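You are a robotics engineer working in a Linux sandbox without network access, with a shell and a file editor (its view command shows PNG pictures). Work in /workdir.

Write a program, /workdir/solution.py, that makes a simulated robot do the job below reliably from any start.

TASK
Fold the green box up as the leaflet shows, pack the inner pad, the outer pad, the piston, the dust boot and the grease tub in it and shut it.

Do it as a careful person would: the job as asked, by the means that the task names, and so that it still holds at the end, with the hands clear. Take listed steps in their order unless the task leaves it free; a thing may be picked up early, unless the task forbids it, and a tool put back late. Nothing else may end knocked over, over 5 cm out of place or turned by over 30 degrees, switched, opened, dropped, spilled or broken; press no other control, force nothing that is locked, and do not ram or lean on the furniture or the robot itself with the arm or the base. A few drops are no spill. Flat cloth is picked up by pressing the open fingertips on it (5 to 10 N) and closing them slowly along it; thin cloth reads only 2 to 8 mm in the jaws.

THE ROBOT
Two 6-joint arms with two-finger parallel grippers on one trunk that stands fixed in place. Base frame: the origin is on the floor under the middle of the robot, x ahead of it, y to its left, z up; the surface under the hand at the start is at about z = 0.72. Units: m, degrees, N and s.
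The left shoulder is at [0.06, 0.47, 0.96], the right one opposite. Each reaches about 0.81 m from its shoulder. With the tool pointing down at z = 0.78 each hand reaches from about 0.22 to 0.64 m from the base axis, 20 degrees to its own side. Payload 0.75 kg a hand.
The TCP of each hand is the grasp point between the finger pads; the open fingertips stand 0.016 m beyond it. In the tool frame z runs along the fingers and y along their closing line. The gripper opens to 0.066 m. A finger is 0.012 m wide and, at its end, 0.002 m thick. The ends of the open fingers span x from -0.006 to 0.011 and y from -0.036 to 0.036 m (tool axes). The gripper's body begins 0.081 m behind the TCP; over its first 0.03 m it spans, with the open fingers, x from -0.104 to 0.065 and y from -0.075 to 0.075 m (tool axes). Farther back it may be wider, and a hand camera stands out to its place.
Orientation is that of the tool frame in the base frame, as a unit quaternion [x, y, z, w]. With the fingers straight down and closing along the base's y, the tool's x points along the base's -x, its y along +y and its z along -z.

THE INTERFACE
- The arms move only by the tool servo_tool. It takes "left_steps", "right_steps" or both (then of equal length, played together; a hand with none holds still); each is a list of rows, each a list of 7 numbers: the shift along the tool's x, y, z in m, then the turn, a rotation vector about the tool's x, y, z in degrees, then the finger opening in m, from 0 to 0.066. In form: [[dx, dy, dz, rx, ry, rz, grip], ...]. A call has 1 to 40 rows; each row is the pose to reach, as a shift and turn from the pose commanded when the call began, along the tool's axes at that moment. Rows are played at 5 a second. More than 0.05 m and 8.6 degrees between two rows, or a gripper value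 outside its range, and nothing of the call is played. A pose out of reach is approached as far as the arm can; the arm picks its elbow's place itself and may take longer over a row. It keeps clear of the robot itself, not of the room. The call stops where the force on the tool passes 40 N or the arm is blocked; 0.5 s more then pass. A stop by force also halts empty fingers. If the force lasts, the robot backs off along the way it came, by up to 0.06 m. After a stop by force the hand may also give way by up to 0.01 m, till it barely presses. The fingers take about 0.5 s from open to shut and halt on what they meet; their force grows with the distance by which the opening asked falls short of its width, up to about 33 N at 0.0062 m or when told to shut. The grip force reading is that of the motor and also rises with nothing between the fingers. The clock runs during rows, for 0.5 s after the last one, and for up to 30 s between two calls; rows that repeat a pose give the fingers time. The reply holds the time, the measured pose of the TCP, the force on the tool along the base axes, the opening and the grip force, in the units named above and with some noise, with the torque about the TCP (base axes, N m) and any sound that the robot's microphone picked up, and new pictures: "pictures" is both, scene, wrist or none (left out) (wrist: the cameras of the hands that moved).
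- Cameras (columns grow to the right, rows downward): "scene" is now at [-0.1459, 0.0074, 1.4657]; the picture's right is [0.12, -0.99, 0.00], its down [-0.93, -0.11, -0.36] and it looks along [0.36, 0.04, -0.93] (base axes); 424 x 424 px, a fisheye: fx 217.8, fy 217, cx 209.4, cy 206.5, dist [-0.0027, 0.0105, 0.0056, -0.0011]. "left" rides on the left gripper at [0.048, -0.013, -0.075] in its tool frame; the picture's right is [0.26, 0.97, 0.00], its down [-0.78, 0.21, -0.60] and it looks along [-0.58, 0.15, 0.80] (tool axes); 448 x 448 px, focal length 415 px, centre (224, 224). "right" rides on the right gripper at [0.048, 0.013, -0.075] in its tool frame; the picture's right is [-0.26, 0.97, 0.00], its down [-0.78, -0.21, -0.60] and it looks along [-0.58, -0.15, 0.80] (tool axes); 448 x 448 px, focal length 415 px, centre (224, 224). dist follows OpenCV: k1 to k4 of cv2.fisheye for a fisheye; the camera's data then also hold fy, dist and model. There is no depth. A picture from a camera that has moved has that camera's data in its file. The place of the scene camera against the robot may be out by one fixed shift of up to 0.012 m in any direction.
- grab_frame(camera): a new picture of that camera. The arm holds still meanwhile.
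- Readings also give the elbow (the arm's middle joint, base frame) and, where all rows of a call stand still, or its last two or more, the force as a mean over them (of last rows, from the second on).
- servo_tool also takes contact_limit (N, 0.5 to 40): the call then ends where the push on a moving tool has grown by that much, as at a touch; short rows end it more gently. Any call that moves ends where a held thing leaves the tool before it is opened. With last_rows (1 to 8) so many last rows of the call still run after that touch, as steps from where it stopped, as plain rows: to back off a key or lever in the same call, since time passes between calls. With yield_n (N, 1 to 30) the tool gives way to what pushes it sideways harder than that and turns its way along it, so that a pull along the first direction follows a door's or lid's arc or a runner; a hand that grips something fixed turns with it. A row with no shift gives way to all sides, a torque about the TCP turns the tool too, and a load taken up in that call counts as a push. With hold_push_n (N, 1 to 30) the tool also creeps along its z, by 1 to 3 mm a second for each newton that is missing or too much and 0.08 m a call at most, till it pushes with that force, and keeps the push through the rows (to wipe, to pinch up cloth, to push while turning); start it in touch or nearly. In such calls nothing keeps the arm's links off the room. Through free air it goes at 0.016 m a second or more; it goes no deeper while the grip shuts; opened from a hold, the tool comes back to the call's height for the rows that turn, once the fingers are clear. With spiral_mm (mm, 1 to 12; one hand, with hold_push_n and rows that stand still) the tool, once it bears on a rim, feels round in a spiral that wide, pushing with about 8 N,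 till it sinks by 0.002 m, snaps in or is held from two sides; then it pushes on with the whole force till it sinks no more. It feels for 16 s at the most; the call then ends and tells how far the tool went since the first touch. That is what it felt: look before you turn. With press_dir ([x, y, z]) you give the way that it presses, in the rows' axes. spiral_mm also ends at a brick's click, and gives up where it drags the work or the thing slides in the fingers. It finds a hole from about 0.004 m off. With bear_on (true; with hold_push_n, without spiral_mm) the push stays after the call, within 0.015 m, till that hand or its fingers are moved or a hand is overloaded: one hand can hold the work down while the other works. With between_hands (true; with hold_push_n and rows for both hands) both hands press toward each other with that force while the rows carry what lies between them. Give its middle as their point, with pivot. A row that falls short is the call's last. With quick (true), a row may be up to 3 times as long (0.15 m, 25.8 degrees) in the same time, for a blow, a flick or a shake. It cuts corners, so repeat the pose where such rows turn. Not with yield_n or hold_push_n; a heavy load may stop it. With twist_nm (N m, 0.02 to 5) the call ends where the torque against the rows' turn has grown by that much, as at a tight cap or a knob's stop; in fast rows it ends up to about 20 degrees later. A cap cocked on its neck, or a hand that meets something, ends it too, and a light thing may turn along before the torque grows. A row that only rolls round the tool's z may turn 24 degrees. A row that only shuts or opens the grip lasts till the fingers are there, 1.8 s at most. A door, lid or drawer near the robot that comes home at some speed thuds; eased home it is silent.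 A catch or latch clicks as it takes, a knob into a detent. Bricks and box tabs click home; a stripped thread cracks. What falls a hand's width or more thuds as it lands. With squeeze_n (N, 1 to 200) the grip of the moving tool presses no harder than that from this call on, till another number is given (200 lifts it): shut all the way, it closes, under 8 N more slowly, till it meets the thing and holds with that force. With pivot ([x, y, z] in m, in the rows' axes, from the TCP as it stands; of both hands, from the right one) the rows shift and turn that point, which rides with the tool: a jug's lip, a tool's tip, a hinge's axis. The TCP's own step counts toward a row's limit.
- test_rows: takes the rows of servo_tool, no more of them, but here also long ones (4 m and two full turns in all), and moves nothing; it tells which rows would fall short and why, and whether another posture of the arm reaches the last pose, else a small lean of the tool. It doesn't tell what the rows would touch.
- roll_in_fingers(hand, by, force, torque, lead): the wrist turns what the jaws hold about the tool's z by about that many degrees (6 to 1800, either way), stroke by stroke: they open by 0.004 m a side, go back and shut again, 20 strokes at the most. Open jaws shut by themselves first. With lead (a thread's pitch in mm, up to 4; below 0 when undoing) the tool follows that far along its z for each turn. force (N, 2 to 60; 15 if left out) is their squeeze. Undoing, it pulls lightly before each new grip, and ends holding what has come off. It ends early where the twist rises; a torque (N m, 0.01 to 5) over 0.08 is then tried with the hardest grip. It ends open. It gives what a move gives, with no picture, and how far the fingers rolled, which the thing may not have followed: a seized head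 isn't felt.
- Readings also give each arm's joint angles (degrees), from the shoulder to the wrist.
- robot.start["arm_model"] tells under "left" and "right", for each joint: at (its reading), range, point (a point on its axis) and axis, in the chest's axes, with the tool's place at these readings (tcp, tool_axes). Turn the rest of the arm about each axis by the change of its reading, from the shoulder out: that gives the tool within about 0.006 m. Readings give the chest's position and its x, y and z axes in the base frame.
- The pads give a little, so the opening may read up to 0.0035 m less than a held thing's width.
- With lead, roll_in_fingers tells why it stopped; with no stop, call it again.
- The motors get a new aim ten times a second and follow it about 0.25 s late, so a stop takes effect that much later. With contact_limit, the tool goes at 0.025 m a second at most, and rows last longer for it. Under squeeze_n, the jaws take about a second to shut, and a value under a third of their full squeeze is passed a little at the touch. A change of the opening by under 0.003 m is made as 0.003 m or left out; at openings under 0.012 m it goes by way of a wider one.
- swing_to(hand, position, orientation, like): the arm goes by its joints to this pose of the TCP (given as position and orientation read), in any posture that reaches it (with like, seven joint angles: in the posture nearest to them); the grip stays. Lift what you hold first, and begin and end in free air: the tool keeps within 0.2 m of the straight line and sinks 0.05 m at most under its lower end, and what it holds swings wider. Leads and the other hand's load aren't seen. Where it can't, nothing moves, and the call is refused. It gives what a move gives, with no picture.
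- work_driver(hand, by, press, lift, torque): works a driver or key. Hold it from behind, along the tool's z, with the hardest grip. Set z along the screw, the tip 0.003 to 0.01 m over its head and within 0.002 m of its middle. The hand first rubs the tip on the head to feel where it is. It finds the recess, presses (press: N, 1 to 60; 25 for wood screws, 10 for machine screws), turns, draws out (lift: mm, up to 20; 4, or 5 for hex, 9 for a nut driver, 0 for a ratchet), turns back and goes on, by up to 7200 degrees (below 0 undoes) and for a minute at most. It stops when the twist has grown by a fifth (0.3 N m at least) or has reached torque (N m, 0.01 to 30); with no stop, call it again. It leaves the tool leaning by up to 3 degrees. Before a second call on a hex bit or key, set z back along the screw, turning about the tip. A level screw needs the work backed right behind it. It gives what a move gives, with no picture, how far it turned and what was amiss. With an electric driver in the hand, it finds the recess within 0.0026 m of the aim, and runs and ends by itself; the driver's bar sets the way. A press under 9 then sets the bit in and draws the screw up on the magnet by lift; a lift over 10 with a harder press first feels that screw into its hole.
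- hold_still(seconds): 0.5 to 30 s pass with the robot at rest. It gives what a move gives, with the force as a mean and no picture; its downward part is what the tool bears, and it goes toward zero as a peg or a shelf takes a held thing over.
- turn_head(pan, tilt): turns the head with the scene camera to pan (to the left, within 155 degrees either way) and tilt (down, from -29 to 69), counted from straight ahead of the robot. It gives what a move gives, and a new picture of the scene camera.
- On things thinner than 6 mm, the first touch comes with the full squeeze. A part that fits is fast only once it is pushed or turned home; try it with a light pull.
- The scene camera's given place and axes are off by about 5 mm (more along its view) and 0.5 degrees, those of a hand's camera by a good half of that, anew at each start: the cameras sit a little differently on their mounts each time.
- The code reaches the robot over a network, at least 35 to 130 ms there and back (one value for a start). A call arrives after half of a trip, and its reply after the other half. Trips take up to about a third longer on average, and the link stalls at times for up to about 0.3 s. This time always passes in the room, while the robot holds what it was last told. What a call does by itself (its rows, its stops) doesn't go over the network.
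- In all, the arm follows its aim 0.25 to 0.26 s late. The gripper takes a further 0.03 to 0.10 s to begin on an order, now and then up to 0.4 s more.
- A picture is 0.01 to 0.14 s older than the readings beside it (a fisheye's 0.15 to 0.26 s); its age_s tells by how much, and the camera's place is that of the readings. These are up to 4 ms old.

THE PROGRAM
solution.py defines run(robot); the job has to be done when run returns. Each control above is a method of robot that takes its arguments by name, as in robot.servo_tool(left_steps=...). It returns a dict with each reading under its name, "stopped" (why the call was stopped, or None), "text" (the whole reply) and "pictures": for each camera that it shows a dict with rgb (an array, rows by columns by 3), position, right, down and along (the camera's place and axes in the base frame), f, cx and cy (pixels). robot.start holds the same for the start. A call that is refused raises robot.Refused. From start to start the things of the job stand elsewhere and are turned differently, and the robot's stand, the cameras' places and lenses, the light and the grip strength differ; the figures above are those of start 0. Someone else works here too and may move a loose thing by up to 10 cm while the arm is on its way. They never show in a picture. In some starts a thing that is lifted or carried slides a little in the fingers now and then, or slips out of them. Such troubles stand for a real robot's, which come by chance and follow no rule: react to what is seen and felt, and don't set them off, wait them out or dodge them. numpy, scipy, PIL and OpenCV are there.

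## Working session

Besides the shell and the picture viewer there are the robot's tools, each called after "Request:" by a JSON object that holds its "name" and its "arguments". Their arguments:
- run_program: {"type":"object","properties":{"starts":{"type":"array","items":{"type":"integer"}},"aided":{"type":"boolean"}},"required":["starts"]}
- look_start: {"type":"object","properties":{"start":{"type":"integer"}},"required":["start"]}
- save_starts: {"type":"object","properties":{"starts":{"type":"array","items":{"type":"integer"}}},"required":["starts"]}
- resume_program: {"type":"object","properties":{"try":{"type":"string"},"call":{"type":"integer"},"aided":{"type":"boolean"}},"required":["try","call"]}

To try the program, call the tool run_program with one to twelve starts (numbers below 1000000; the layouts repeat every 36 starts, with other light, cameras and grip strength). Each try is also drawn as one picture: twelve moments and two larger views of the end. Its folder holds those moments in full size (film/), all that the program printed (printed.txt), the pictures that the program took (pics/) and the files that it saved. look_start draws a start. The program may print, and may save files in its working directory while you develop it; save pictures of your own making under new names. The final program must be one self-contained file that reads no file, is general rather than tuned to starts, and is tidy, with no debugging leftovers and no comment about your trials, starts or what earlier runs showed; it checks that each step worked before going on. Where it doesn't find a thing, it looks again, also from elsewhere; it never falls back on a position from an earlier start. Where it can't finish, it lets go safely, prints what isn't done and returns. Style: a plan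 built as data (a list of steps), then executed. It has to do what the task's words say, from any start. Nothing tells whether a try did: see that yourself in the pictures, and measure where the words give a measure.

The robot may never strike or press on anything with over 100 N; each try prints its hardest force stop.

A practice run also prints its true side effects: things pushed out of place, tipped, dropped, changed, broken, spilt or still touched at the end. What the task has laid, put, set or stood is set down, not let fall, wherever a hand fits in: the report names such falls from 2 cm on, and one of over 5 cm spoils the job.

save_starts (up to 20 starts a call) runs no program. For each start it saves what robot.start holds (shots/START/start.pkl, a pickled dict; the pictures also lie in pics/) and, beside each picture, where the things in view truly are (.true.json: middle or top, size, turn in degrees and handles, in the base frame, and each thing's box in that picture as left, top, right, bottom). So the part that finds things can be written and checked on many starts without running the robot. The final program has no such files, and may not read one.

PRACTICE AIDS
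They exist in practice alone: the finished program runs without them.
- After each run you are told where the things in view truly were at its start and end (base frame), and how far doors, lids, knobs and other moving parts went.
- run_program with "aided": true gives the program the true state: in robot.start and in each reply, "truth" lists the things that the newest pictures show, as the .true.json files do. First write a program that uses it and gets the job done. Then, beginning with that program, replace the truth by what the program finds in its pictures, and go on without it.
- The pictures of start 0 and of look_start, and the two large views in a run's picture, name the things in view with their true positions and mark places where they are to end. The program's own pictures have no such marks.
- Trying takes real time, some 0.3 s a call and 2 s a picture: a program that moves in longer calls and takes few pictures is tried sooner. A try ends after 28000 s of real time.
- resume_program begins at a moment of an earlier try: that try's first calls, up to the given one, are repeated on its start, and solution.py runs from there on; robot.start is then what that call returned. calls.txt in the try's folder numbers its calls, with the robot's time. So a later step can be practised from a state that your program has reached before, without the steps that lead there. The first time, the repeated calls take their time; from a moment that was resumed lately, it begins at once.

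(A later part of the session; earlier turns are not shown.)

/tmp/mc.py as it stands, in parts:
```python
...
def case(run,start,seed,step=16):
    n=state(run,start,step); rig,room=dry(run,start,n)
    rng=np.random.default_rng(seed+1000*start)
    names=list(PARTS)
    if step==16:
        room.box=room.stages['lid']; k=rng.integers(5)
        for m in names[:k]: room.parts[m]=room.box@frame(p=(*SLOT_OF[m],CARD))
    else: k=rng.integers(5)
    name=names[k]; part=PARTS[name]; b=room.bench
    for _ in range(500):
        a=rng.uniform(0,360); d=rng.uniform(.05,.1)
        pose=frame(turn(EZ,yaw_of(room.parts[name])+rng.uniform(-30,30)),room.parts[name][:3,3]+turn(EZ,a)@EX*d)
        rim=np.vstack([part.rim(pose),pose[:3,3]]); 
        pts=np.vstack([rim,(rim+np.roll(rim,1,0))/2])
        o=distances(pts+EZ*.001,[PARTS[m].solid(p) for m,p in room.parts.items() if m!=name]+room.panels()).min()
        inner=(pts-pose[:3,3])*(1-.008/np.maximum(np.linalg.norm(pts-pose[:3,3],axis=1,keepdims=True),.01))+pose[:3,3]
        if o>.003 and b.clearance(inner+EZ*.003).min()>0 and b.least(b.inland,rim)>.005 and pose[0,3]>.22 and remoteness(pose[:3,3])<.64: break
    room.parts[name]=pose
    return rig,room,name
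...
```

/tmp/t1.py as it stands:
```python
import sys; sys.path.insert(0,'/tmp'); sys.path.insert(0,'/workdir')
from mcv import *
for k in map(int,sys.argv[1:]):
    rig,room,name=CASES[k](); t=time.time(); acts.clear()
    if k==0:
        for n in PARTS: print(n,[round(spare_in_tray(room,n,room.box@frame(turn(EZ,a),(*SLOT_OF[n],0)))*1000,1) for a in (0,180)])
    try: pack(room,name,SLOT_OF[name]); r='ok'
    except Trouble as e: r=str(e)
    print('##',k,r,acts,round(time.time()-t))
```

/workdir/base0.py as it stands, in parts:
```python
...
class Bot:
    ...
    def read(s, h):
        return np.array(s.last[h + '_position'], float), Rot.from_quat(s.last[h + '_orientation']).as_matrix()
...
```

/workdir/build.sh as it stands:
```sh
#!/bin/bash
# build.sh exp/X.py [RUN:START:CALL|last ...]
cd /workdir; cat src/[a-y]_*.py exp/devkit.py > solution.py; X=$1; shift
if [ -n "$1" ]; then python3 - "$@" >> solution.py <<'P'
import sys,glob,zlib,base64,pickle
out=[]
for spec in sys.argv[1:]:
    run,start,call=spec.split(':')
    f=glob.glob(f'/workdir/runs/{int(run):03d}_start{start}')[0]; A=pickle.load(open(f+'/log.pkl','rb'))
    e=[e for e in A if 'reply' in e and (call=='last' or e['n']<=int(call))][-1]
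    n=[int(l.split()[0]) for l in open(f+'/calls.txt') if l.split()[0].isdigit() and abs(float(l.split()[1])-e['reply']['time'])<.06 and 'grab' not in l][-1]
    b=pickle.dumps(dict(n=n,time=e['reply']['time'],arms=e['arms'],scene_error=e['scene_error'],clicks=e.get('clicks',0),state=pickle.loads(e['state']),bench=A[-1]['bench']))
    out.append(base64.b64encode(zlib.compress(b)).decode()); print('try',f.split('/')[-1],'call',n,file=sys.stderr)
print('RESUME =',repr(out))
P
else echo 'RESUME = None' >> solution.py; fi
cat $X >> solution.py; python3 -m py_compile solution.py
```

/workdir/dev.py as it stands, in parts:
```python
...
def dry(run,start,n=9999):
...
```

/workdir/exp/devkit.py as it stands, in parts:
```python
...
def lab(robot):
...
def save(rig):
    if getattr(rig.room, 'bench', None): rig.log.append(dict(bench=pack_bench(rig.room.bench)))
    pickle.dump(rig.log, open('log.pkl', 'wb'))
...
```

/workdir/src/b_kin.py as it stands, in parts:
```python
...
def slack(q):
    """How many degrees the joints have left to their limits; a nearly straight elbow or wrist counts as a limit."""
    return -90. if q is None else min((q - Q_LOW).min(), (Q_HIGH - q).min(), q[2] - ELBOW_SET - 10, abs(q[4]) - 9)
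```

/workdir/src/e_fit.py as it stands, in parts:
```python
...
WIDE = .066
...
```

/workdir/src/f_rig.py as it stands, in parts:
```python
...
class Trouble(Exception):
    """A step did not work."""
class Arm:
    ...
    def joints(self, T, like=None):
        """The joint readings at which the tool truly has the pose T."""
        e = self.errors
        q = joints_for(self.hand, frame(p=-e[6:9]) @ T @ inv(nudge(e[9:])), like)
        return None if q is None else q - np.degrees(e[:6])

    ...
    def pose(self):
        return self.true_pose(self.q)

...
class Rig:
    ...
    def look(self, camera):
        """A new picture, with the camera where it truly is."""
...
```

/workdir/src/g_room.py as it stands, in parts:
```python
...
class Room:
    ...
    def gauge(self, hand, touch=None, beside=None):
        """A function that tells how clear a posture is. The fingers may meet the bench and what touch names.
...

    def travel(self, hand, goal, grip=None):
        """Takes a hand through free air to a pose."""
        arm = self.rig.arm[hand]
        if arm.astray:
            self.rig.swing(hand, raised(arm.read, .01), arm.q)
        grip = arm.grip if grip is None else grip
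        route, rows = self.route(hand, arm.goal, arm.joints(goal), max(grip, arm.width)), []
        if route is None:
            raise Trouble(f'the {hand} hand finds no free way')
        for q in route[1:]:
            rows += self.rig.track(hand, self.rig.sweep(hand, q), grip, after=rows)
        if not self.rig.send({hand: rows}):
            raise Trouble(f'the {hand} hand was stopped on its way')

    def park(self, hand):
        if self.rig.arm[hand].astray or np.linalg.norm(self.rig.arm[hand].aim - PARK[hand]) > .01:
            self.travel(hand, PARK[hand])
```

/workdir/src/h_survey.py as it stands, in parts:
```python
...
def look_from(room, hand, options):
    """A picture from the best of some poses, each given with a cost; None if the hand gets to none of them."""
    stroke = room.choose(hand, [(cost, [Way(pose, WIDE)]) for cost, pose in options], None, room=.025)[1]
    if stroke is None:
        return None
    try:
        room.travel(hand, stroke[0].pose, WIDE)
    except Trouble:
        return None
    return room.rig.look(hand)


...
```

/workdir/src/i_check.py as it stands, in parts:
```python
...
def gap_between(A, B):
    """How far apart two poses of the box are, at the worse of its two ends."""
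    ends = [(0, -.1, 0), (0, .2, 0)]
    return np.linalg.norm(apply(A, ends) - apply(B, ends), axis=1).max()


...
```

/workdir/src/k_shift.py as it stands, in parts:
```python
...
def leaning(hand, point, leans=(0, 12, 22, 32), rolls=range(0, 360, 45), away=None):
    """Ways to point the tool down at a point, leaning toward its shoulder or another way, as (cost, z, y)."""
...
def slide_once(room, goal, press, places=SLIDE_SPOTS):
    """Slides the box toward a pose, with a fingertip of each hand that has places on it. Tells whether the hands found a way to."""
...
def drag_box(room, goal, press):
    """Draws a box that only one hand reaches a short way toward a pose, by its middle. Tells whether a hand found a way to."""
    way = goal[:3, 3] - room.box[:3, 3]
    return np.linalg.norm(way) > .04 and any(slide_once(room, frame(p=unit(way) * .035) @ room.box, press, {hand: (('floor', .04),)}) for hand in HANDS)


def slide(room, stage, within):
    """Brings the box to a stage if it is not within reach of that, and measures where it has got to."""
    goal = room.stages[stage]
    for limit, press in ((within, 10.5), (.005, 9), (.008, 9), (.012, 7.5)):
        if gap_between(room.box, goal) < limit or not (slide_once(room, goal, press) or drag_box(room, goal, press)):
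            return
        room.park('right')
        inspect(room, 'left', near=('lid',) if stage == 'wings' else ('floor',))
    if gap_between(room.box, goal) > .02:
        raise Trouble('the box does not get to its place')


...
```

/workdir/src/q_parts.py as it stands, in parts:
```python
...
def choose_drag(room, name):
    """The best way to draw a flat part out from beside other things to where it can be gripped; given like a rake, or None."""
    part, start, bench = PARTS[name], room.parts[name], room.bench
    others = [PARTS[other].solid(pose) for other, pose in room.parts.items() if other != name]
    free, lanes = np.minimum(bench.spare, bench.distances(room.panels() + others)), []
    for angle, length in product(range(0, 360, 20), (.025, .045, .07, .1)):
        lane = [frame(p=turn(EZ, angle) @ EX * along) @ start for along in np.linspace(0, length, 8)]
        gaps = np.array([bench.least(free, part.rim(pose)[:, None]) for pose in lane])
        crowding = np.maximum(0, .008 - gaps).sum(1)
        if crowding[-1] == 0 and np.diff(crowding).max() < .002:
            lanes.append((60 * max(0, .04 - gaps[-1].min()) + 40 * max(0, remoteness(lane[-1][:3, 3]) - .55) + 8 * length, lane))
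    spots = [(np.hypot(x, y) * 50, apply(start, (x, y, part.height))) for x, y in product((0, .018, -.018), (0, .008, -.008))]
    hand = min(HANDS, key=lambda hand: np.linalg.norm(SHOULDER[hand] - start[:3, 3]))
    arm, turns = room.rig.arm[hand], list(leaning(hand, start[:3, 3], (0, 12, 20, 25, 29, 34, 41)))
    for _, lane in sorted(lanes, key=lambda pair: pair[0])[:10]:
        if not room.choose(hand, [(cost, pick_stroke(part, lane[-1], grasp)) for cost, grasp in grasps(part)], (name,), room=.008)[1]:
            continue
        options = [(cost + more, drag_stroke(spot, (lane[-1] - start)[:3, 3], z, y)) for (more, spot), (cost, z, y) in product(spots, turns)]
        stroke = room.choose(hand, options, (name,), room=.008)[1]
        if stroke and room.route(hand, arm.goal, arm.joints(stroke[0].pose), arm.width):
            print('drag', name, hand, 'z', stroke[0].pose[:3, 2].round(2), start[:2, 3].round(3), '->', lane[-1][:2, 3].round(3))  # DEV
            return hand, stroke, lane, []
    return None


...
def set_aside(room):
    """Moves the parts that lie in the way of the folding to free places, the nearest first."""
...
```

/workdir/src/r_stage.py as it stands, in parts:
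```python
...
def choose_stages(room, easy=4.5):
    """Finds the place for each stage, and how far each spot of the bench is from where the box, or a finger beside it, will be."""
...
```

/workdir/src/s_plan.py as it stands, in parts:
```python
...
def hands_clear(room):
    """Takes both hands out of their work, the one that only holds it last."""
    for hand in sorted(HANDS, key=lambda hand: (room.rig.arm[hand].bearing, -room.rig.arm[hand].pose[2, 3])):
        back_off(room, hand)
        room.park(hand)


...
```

View /tmp/v1.png

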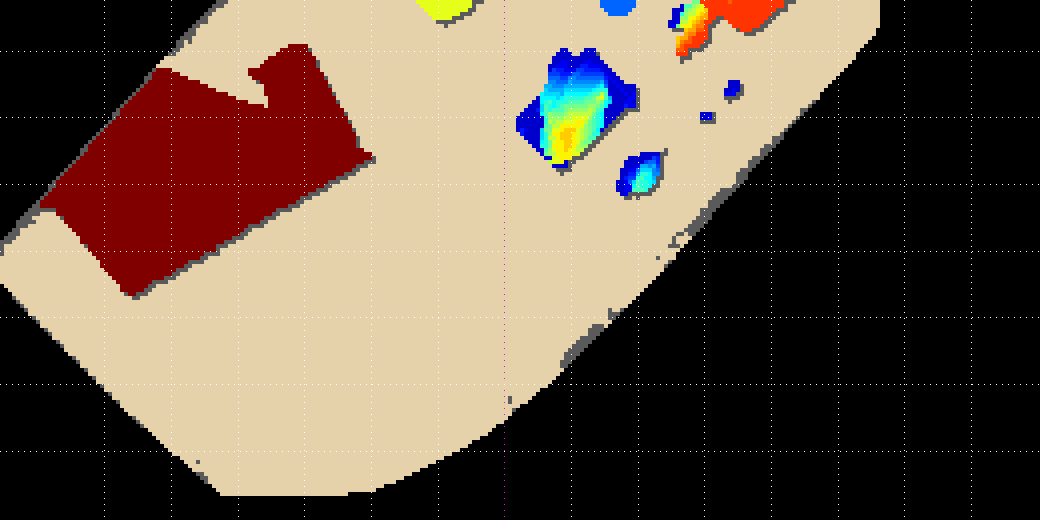

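```bash
cd /workdir && grep -n "def slack" -A4 src/*.py | cut -c1-170; cat > /tmp/ed3.py <<'E'
def edit(f,*pairs):
    f='/workdir/src/'+f; s=open(f).read()
    for a,b in pairs:
        assert s.count(a)==1,(s.count(a),a); s=s.replace(a,b)
    open(f,'w').write(s)
edit('g_room.py',('''    def travel(self, hand, goal, grip=None):
        """Takes a hand through free air to a pose."""
''','''    def detour(self, hand, start, end, width):
        """Like a route, but found by growing a tree of postures round what stands in the way."""
        clearance, chance, tree = self.gauge(hand), np.random.default_rng(0), [[start]]
        least = min(.015, clearance(start, width) - .002, clearance(end, width) - .002)

        def free(a, b):
            return all(clearance(q, width) > least for q in np.linspace(a, b, 3 + int(np.abs(b - a).max() / 3)))

        for _ in range(600):
            q = start + (end - start) * chance.uniform(-.1, 1) + chance.normal(0, 13, 6)
            way = min(tree, key=lambda way: np.linalg.norm(way[-1] - q))
            if slack(q) > 6 and q[4] * end[4] > 0 and free(way[-1], q):
                tree.append([*way, q])
                if free(q, end):
                    print('detour', hand, np.round(tree[-1]).tolist(), _)  # DEV
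                    return [*way, q, end]
        return None

    def travel(self, hand, goal, grip=None, roundabout=True):
        """Takes a hand through free air to a pose."""
'''),('''        route, rows = self.route(hand, arm.goal, arm.joints(goal), max(grip, arm.width)), []
        if route is None:
''','''        journey = hand, arm.goal, arm.joints(goal), max(grip, arm.width)
        route, rows = self.route(*journey) or roundabout and self.detour(*journey), []
        if not route:
'''))
edit('h_survey.py',('room.travel(hand, stroke[0].pose, WIDE)','room.travel(hand, stroke[0].pose, WIDE, roundabout=False)'))
edit('k_shift.py',('''    """Brings the box to a stage if it is not within reach of that, and measures where it has got to."""
    goal = room.stages[stage]
    for limit, press in ((within, 10.5), (.005, 9), (.008, 9), (.012, 7.5)):
        if gap_between(room.box, goal) < limit or not (slide_once(room, goal, press) or drag_box(room, goal, press)):
            return
''','''    """Brings the box to a stage if it is not within reach of that, and measures where it has got to.
    Where it has lagged far behind the fingertips, they press more firmly the next time."""
    goal = room.stages[stage]
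    for limit, light, firm in ((within, 10.5, 10.5), (.005, 9, 14), (.008, 9, 14), (.012, 7.5, 14), (.02, 14, 14)):
        gap = gap_between(room.box, goal)
        press = firm if gap > .016 else light
        if gap < limit or not (slide_once(room, goal, press) or drag_box(room, goal, press)):
            return
'''))
edit('q_parts.py',('''        if stroke and room.route(hand, arm.goal, arm.joints(stroke[0].pose), arm.width):
''','''        if stroke:
'''),('''    arm, turns = room.rig.arm[hand], list(leaning(hand, start[:3, 3], (0, 12, 20, 25, 29, 34, 41)))
''','''    turns = list(leaning(hand, start[:3, 3], (0, 12, 20, 25, 29, 34, 41)))
'''))
E
python3 /tmp/ed3.py; cat > /tmp/t5.py <<'E'
import sys,time; sys.path.insert(0,'/workdir')
from dev import *
rig,room=dry(80,1039); t=time.time(); room.park('left'); print(time.time()-t, rig.rows)
E
python3 /tmp/t5.py; python3 /tmp/t1.py 4 1; grep -c "no free way" runs/07[245]_*/out.txt | grep -v ":0"
```

```text
src/b_kin.py:46:def slack(q):
src/b_kin.py-47-    """How many degrees the joints have left to their limits; a nearly straight elbow or wrist counts as a limit."""
src/b_kin.py-48-    return -90. if q is None else min((q - Q_LOW).min(), (Q_HIGH - q).min(), q[2] - ELBOW_SET - 10, abs(q[4]) - 9)
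src/b_kin.py-49-
src/b_kin.py-50-
detour left [[-28.0, 14.0, 122.0, 19.0, 71.0, 3.0], [-0.0, 1.0, 130.0, -5.0, 104.0, -2.0]] 12
0.26419901847839355 20
drag outer pad left z [ 0.  0. -1.] [0.298 0.63 ] -> [0.286 0.561]
detour left [[-0.0, -16.0, 110.0, -1.0, 87.0, 4.0], [-16.0, -7.0, 144.0, 16.0, 69.0, 21.0], [-33.0, -8.0, 145.0, -5.0, 48.0, 63.0], [-39.0, -13.0, 148.0, -26.0, 37.0, 83.0]] 25
raked to [0.286 0.561] -7
outer pad left cost 7.87 z [ 0.  0. -1.] [0.286 0.561] -> [0.308 0.034] 0
## 4 ok ['rake:oute', 'mv:oute'] 4
drag inner pad right z [ 0.41  0.09 -0.91] [ 0.63  -0.351] -> [ 0.577 -0.396]
raked to [ 0.577 -0.396] -102
inner pad right cost 4.13 z [ 0.14  0.15 -0.98] [ 0.577 -0.396] -> [ 0.297 -0.028] 180
## 1 ok ['rake:inne', 'mv:inne'] 3
```

```bash
cd /workdir && sed -n 22,45p src/b_kin.py | cut -c1-170; grep -n "def joints" -A10 src/f_rig.py | cut -c1-170; cat > exp/park1.py <<'E'
def run(robot):
    import contextlib, traceback
    with open('out.txt', 'w', buffering=1) as out, contextlib.redirect_stdout(out):
        rig, room = lab(robot)
        try:
            hands_clear(room); rig.look('scene'); set_aside(room); slide(room, 'side', .012)
            print('RESULT gap', gap_between(room.box, room.stages['side'])); hands_clear(room)
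        except Exception as e:
            traceback.print_exc(file=out)
        save(rig)
E
./build.sh exp/park1.py 80:1039:last; export OMP_NUM_THREADS=1; (timeout 900 python3 /tmp/mc.py 3 74:60:0:4 74:64:0:4 74:66:0:4 75:77:0:4 74:68:0:4 74:71:0:4 75:90:0:4 75:94:0:4 75:93:0:4 75:103:0:4 74:38:0:4 74:57:0:4 > /tmp/mc5.txt 2>&1 &)
```

```text
def jacobian(hand, q):
    """Shift and turn of the TCP for each radian of each joint."""
    T, points, axes = links(hand, q)
    return np.vstack([np.cross(axes, T[:3, 3] - points).T, axes.T])


def joints_for(hand, T, like=None):
    """The joint angles that give the tool pose T (elbow up), or None if the wrist cannot get there."""
    s = SIDE[hand]
    w = T[:3, 3] - T[:3, 2] * HAND - SHOULDER[hand]
    d = np.linalg.norm(w)
    if not .05 < d < UPPER + FORE - 1e-4:
        return None
    q0 = -s * np.degrees(np.arctan2(w[1], w[0]))
    rise = np.degrees(np.arcsin(w[2] / d))
    q1 = 90 - rise - np.degrees(np.arccos((UPPER ** 2 + d * d - FORE ** 2) / (2 * UPPER * d))) - ELBOW_SET
    q2 = 180 + ELBOW_SET - np.degrees(np.arccos((UPPER ** 2 + FORE ** 2 - d * d) / (2 * UPPER * FORE)))
    M = (turn(EZ, -s * q0) @ turn(EY, q1 + q2 - 90)).T @ T[:3, :3] @ turn(EY, -90)
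    a, b, c = np.degrees([np.arctan2(M[1, 0], -M[2, 0]), np.arccos(np.clip(M[0, 0], -1, 1)), np.arctan2(M[0, 1], M[0, 2])])
    both = [vec(q0, q1, q2, -s * a, b, -s * c), vec(q0, q1, q2, wrap(180 - s * a), -b, wrap(180 - s * c))]
    return both[0] if like is None else min(both, key=lambda q: np.abs(q - like).sum())


28:    def joints(self, T, like=None):
29-        """The joint readings at which the tool truly has the pose T."""
30-        e = self.errors
31-        q = joints_for(self.hand, frame(p=-e[6:9]) @ T @ inv(nudge(e[9:])), like)
32-        return None if q is None else q - np.degrees(e[:6])
33-
34-    @property
35-    def pose(self):
36-        return self.true_pose(self.q)
37-
38-    @propertytry 080_start1039 call 93
```

```bash
cd /workdir && python3 - <<'E'
f='/workdir/src/g_room.py'; s=open(f).read()
a='''        journey = hand, arm.goal, arm.joints(goal), max(grip, arm.width)
'''
b='''        end = arm.joints(goal)
        if slack(end) <= 1:
            raise Trouble(f'the {hand} hand cannot reach {goal[:3, 3].round(3)}')
        journey = hand, arm.goal, end, max(grip, arm.width)
'''
assert s.count(a)==1; open(f,'w').write(s.replace(a,b))
E
./build.sh exp/park1.py 80:1039:last
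```

```text
try 080_start1039 call 93
```

Request:
{"name": "resume_program", "arguments": {"try": "080_start1039", "call": 93, "aided": true}}

```text
start 1039: the program ran to its end; ended at 186 s after 2 calls; force stops 0; side effects: none; picture: runs/081_start1039/film.png
truly, at the start (base frame, m): green box middle [0.312, 0.169, 0.721], turned 26.0 degrees; inner pad middle [0.517, -0.068, 0.728], turned 132.0 degrees; green box inside top [0.311, 0.171, 0.723], turned 26.0 degrees; outer pad middle [0.61, 0.105, 0.728], turned -16.0 degrees; piston middle [0.448, -0.086, 0.733], turned -106.0 degrees; dust boot middle [0.539, 0.022, 0.728], turned 14.0 degrees; grease tub middle [0.587, -0.034, 0.732], turned 7.0 degrees; green box inner wall middle [0.38, 0.03, 0.721], turned to 0.0 degrees (shut 90.0, open 0.0); green box wall top middle [0.368, 0.054, 0.721], turned to -0.0 degrees (shut 90.0, open 0.0); coolant outlet middle [0.605, -0.205, 0.749], turned -45.0 degrees; green box left front ear middle [0.244, 0.022, 0.721], turned to -0.0 degrees (shut 90.0, open 0.0); green box front wall middle [0.356, 0.079, 0.721], turned to -0.0 degrees (shut 90.0, open 0.0); green box back wall middle [0.267, 0.26, 0.721], turned to -0.0 degrees (shut 90.0, open 0.0); green box left side middle [0.199, 0.114, 0.721], turned to 0.0 degrees (shut 90.0, open 0.0); green box right side middle [0.425, 0.225, 0.721], turned to 0.0 degrees (shut 90.0, open 0.0); green box right front ear middle [0.47, 0.133, 0.721], turned to -0.0 degrees (shut 90.0, open 0.0)
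truly, at the end (base frame, m): green box middle [0.312, 0.169, 0.722], turned 26.0 degrees; inner pad middle [0.335, 0.544, 0.728], turned 120.0 degrees; green box inside top [0.311, 0.171, 0.723], turned 26.0 degrees; outer pad middle [0.61, 0.105, 0.728], turned -16.0 degrees; piston middle [0.532, -0.213, 0.733], turned 163.0 degrees; dust boot middle [0.539, 0.022, 0.728], turned 14.0 degrees; grease tub middle [0.587, -0.034, 0.732], turned 7.0 degrees; green box right lid wing middle [0.328, 0.399, 0.722], turned to 0.2 degrees (shut 90.0, open 0.0); green box lid flap middle [0.185, 0.427, 0.721], turned to 0.0 degrees (shut 90.0, open 0.0); green box lid middle [0.225, 0.346, 0.721], turned to 0.0 degrees (shut 90.0, open 0.0); green box right back ear middle [0.38, 0.315, 0.722], turned to 0.0 degrees (shut 90.0, open 0.0); leaflet middle [0.609, 0.416, 0.853], turned -60.0 degrees; green box back wall middle [0.267, 0.26, 0.721], turned to -0.0 degrees (shut 90.0, open 0.0); green box right side middle [0.425, 0.225, 0.722], turned to 0.0 degrees (shut 90.0, open 0.0)
truly, parts that move: green box inner wall turns from 90 (shut) to 0 (open) degrees: 0 at the start, 0 to 0.1 on the way, 0 at the end; green box wall top turns from 90 (shut) to 0 (open) degrees: -0 at the start, -0 to 0.1 on the way, 0 at the end; green box left front ear turns from 90 (shut) to 0 (open) degrees: -0 at the start, -0 to 0.1 on the way, 0.1 at the end; green box front wall turns from 90 (shut) to 0 (open) degrees: -0 at the start, -0.1 to -0 on the way, -0 at the end; green box back wall turns from 90 (shut) to 0 (open) degrees: -0 at the start, -0 to -0 on the way, -0 at the end; green box left side turns from 90 (shut) to 0 (open) degrees: 0 at the start, 0 to 0 on the way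, -0 at the end; green box right side turns from 90 (shut) to 0 (open) degrees: 0 at the start, 0 to 0.2 on the way, 0 at the end; green box right front ear turns from 90 (shut) to 0 (open) degrees: -0 at the start, -0.1 to -0 on the way, -0 at the end
```

```bash
cd /workdir; grep -v "^head\|^slide\| tip " runs/081_*/out.txt | cut -c1-160 | tail -25; cat /tmp/mc5.txt | cut -c1-170
```

```text
detour left [[-28.0, 14.0, 122.0, 19.0, 71.0, 3.0], [-0.0, 1.0, 130.0, -5.0, 104.0, -2.0]] 12
Traceback (most recent call last):
  File "solution.py", line 2822, in run
    hands_clear(room); rig.look('scene'); set_aside(room); slide(room, 'side', .012)
                                          ~~~~~~~~~^^^^^^
  File "solution.py", line 2554, in set_aside
    names = [name for name, pose in room.parts.items() if room.bench.least(room.work_area, PARTS[name].rim(pose)) < .022]
                                                          ~~~~~~~~~~~~~~~~^^^^^^^^^^^^^^^^^^^^^^^^^^^^^^^^^^^^^^^
  File "solution.py", line 700, in least
    return sample(field.astype(np.float32), (points - self.CORNER)[..., 1::-1] / self.CELL).min(-1)
                  ^^^^^^^^^^^^
AttributeError: 'NoneType' object has no attribute 'astype'
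Traceback (most recent call last):
  File "/tmp/mc.py", line 41, in <module>
    pack(room,name,SLOT_OF[name]) if step==16 else set_aside(room)
                                                   ~~~~~~~~~^^^^^^
  File "/workdir/src/q_parts.py", line 266, in set_aside
    names = [name for name, pose in room.parts.items() if room.bench.least(room.work_area, PARTS[name].rim(pose)) < .022]
                                                          ~~~~~~~~~~~~~~~~^^^^^^^^^^^^^^^^^^^^^^^^^^^^^^^^^^^^^^^
  File "/workdir/src/f_map.py", line 94, in least
    return sample(field.astype(np.float32), (points - self.CORNER)[..., 1::-1] / self.CELL).min(-1)
                  ^^^^^^^^^^^^
AttributeError: 'NoneType' object has no attribute 'astype'
```

```bash
cd /workdir && python3 - <<'E'
s=open('/tmp/mc.py').read()
s=s.replace("    else: k=rng.integers(5)\n","""    else:
        k=rng.integers(5)
        if (run,start) not in WA:
            with contextlib.redirect_stdout(io.StringIO()): choose_stages(room)
            WA[run,start]=room.work_area
        room.work_area=WA[run,start]
""").replace("acts=[]\n","acts=[]; WA={}\n")
open('/tmp/mc.py','w').write(s)
E
export OMP_NUM_THREADS=1; (timeout 420 python3 /tmp/mc.py 3 74:60:0:5 74:64:0:5 74:66:0:5 75:77:0:5 75:103:0:4 74:57:0:4 > /tmp/mc5.txt 2>&1 &); timeout 420 python3 /tmp/mc.py 3 74:68:0:5 74:71:0:5 75:90:0:5 75:94:0:5 75:93:0:4  74:38:0:4 > /tmp/mc6.txt 2>&1; cat /tmp/mc[56].txt | grep "FAIL\|rake\|Error" | cut -c1-190; cat /tmp/mc[56].txt | wc -l
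```

```text
48
```

```bash
cd /workdir && python3 final.py && wc -l solution.py && grep -c "DEV\|truth\|open(" solution.py; diff old/solution_078.py solution.py | grep "^>" | cut -c1-200 | head -120
```

```text
unused []
undefined []
2719 lines; longest 184
2718 solution.py
1
>     def detour(self, hand, start, end, width):
>         """Like a route, but found by growing a tree of postures round what stands in the way."""
>         clearance, chance, tree = self.gauge(hand), np.random.default_rng(0), [[start]]
>         least = min(.015, clearance(start, width) - .002, clearance(end, width) - .002)
> 
>         def free(a, b):
>             return all(clearance(q, width) > least for q in np.linspace(a, b, 3 + int(np.abs(b - a).max() / 3)))
> 
>         for _ in range(600):
>             q = start + (end - start) * chance.uniform(-.1, 1) + chance.normal(0, 13, 6)
>             way = min(tree, key=lambda way: np.linalg.norm(way[-1] - q))
>             if slack(q) > 6 and q[4] * end[4] > 0 and free(way[-1], q):
>                 tree.append([*way, q])
>                 if free(q, end):
>                     return [*way, q, end]
>         return None
> 
>     def travel(self, hand, goal, grip=None, roundabout=True):
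>         end = arm.joints(goal)
>         if slack(end) <= 1:
>             raise Trouble(f'the {hand} hand cannot reach {goal[:3, 3].round(3)}')
>         journey = hand, arm.goal, end, max(grip, arm.width)
>         route, rows = self.route(*journey) or roundabout and self.detour(*journey), []
>         if not route:
>         room.travel(hand, stroke[0].pose, WIDE, roundabout=False)
>     """Brings the box to a stage if it is not within reach of that, and measures where it has got to.
>     Where it has lagged far behind the fingertips, they press more firmly the next time."""
>     for limit, light, firm in ((within, 10.5, 10.5), (.005, 9, 14), (.008, 9, 14), (.012, 7.5, 14), (.02, 14, 14)):
>         gap = gap_between(room.box, goal)
>         press = firm if gap > .016 else light
>         if gap < limit or not (slide_once(room, goal, press) or drag_box(room, goal, press)):
>     """The best way to draw a part toward a shoulder, as (hand, stroke, the poses that it goes through, the parts in that lane), or None."""
> def drag_stroke(spot, shift, z, y, press=8.):
>     """The shut fingertips press on a spot of a part's top, and draw it along the bench."""
>     def at(point, height, force=(0, 0, 0), step=.004, wait=0):
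>         return Way(tool_pose(point + EZ * height, z, y), 0., force, step, wait=wait)
> 
>     return [at(spot, .06, step=.025), at(spot, .012, step=.025), at(spot, 0), at(spot, 0, -EZ * press, wait=1),
>             at(spot + shift, 0, press * (.6 * unit(shift) - EZ), .006, 3), at(spot + shift, 0, wait=1), at(spot + shift, .06, step=.012)]
> 
> 
> def choose_drag(room, name):
>     """The best way to draw a flat part out from beside other things to where it can be gripped; given like a rake, or None."""
>     part, start, bench = PARTS[name], room.parts[name], room.bench
>     others = [PARTS[other].solid(pose) for other, pose in room.parts.items() if other != name]
>     free, lanes = np.minimum(bench.spare, bench.distances(room.panels() + others)), []
>     for angle, length in product(range(0, 360, 20), (.025, .045, .07, .1)):
>         lane = [frame(p=turn(EZ, angle) @ EX * along) @ start for along in np.linspace(0, length, 8)]
>         gaps = np.array([bench.least(free, part.rim(pose)[:, None]) for pose in lane])
>         crowding = np.maximum(0, .008 - gaps).sum(1)
>         if crowding[-1] == 0 and np.diff(crowding).max() < .002:
>             lanes.append((60 * max(0, .04 - gaps[-1].min()) + 40 * max(0, remoteness(lane[-1][:3, 3]) - .55) + 8 * length, lane))
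>     spots = [(np.hypot(x, y) * 50, apply(start, (x, y, part.height))) for x, y in product((0, .018, -.018), (0, .008, -.008))]
>     hand = min(HANDS, key=lambda hand: np.linalg.norm(SHOULDER[hand] - start[:3, 3]))
>     turns = list(leaning(hand, start[:3, 3], (0, 12, 20, 25, 29, 34, 41)))
>     for _, lane in sorted(lanes, key=lambda pair: pair[0])[:10]:
>         if not room.choose(hand, [(cost, pick_stroke(part, lane[-1], grasp)) for cost, grasp in grasps(part)], (name,), room=.008)[1]:
>             continue
>         options = [(cost + more, drag_stroke(spot, (lane[-1] - start)[:3, 3], z, y)) for (more, spot), (cost, z, y) in product(spots, turns)]
>         stroke = room.choose(hand, options, (name,), room=.008)[1]
>         if stroke:
>             return hand, stroke, lane, []
>     return None
> 
> 
> def draw_out(room, name, clear):
>     """Rakes or drags a part that cannot be gripped where it lies. Other parts in its lane are moved first."""
>         way = choose_rake(room, name) or not PARTS[name].round and choose_drag(room, name)
>         if not way:
>             raise Trouble(f'no hand can reach the {name}')
>         hand, stroke, lane, blocking = way
>         if move is None:
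>             draw_out(room, name, room.work_area)
> def spare_in_tray(room, name, pose):
>     """How much nearer to the tray's walls a part at a pose might lie; below zero if it is not clear of them."""
>     x, y, _ = apply(inv(room.box), PARTS[name].balls(pose)[:, :3]).T
>     return min(.087 - np.abs(x).max(), y.min() + .054, .064 - y.max())
>     if spare_in_tray(room, name, room.parts[name]) > 0:
>     poses = [(np.hypot(dx, dy) * 150, room.box @ frame(turn(EZ, yaw), (slot[0] + dx, slot[1] + dy, CARD)))
>              for dx, dy in product((0, -.004, .004, -.008, .008), repeat=2) for yaw in range(0, 360, 15 if PARTS[name].round else 180)]
>     places = dict.fromkeys(HANDS, [(cost, pose) for cost, pose in poses if spare_in_tray(room, name, pose) > .002])
>             draw_out(room, name, clear)
>     if spare_in_tray(room, name, room.parts[name]) < 0:
```

```bash
cd /workdir && grep -n "DEV\|truth\|open(" solution.py | cut -c1-160; cp solution.py old/solution_082.py; pgrep -fa mc.py | wc -l; free -m | head -2
```

```text
728:    """What is known of one arm: its readings, its last command, and how both differ from the truth."""
2
               total        used        free      shared  buff/cache   available
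Mem:            3984         645        3202          13         387        3339
```

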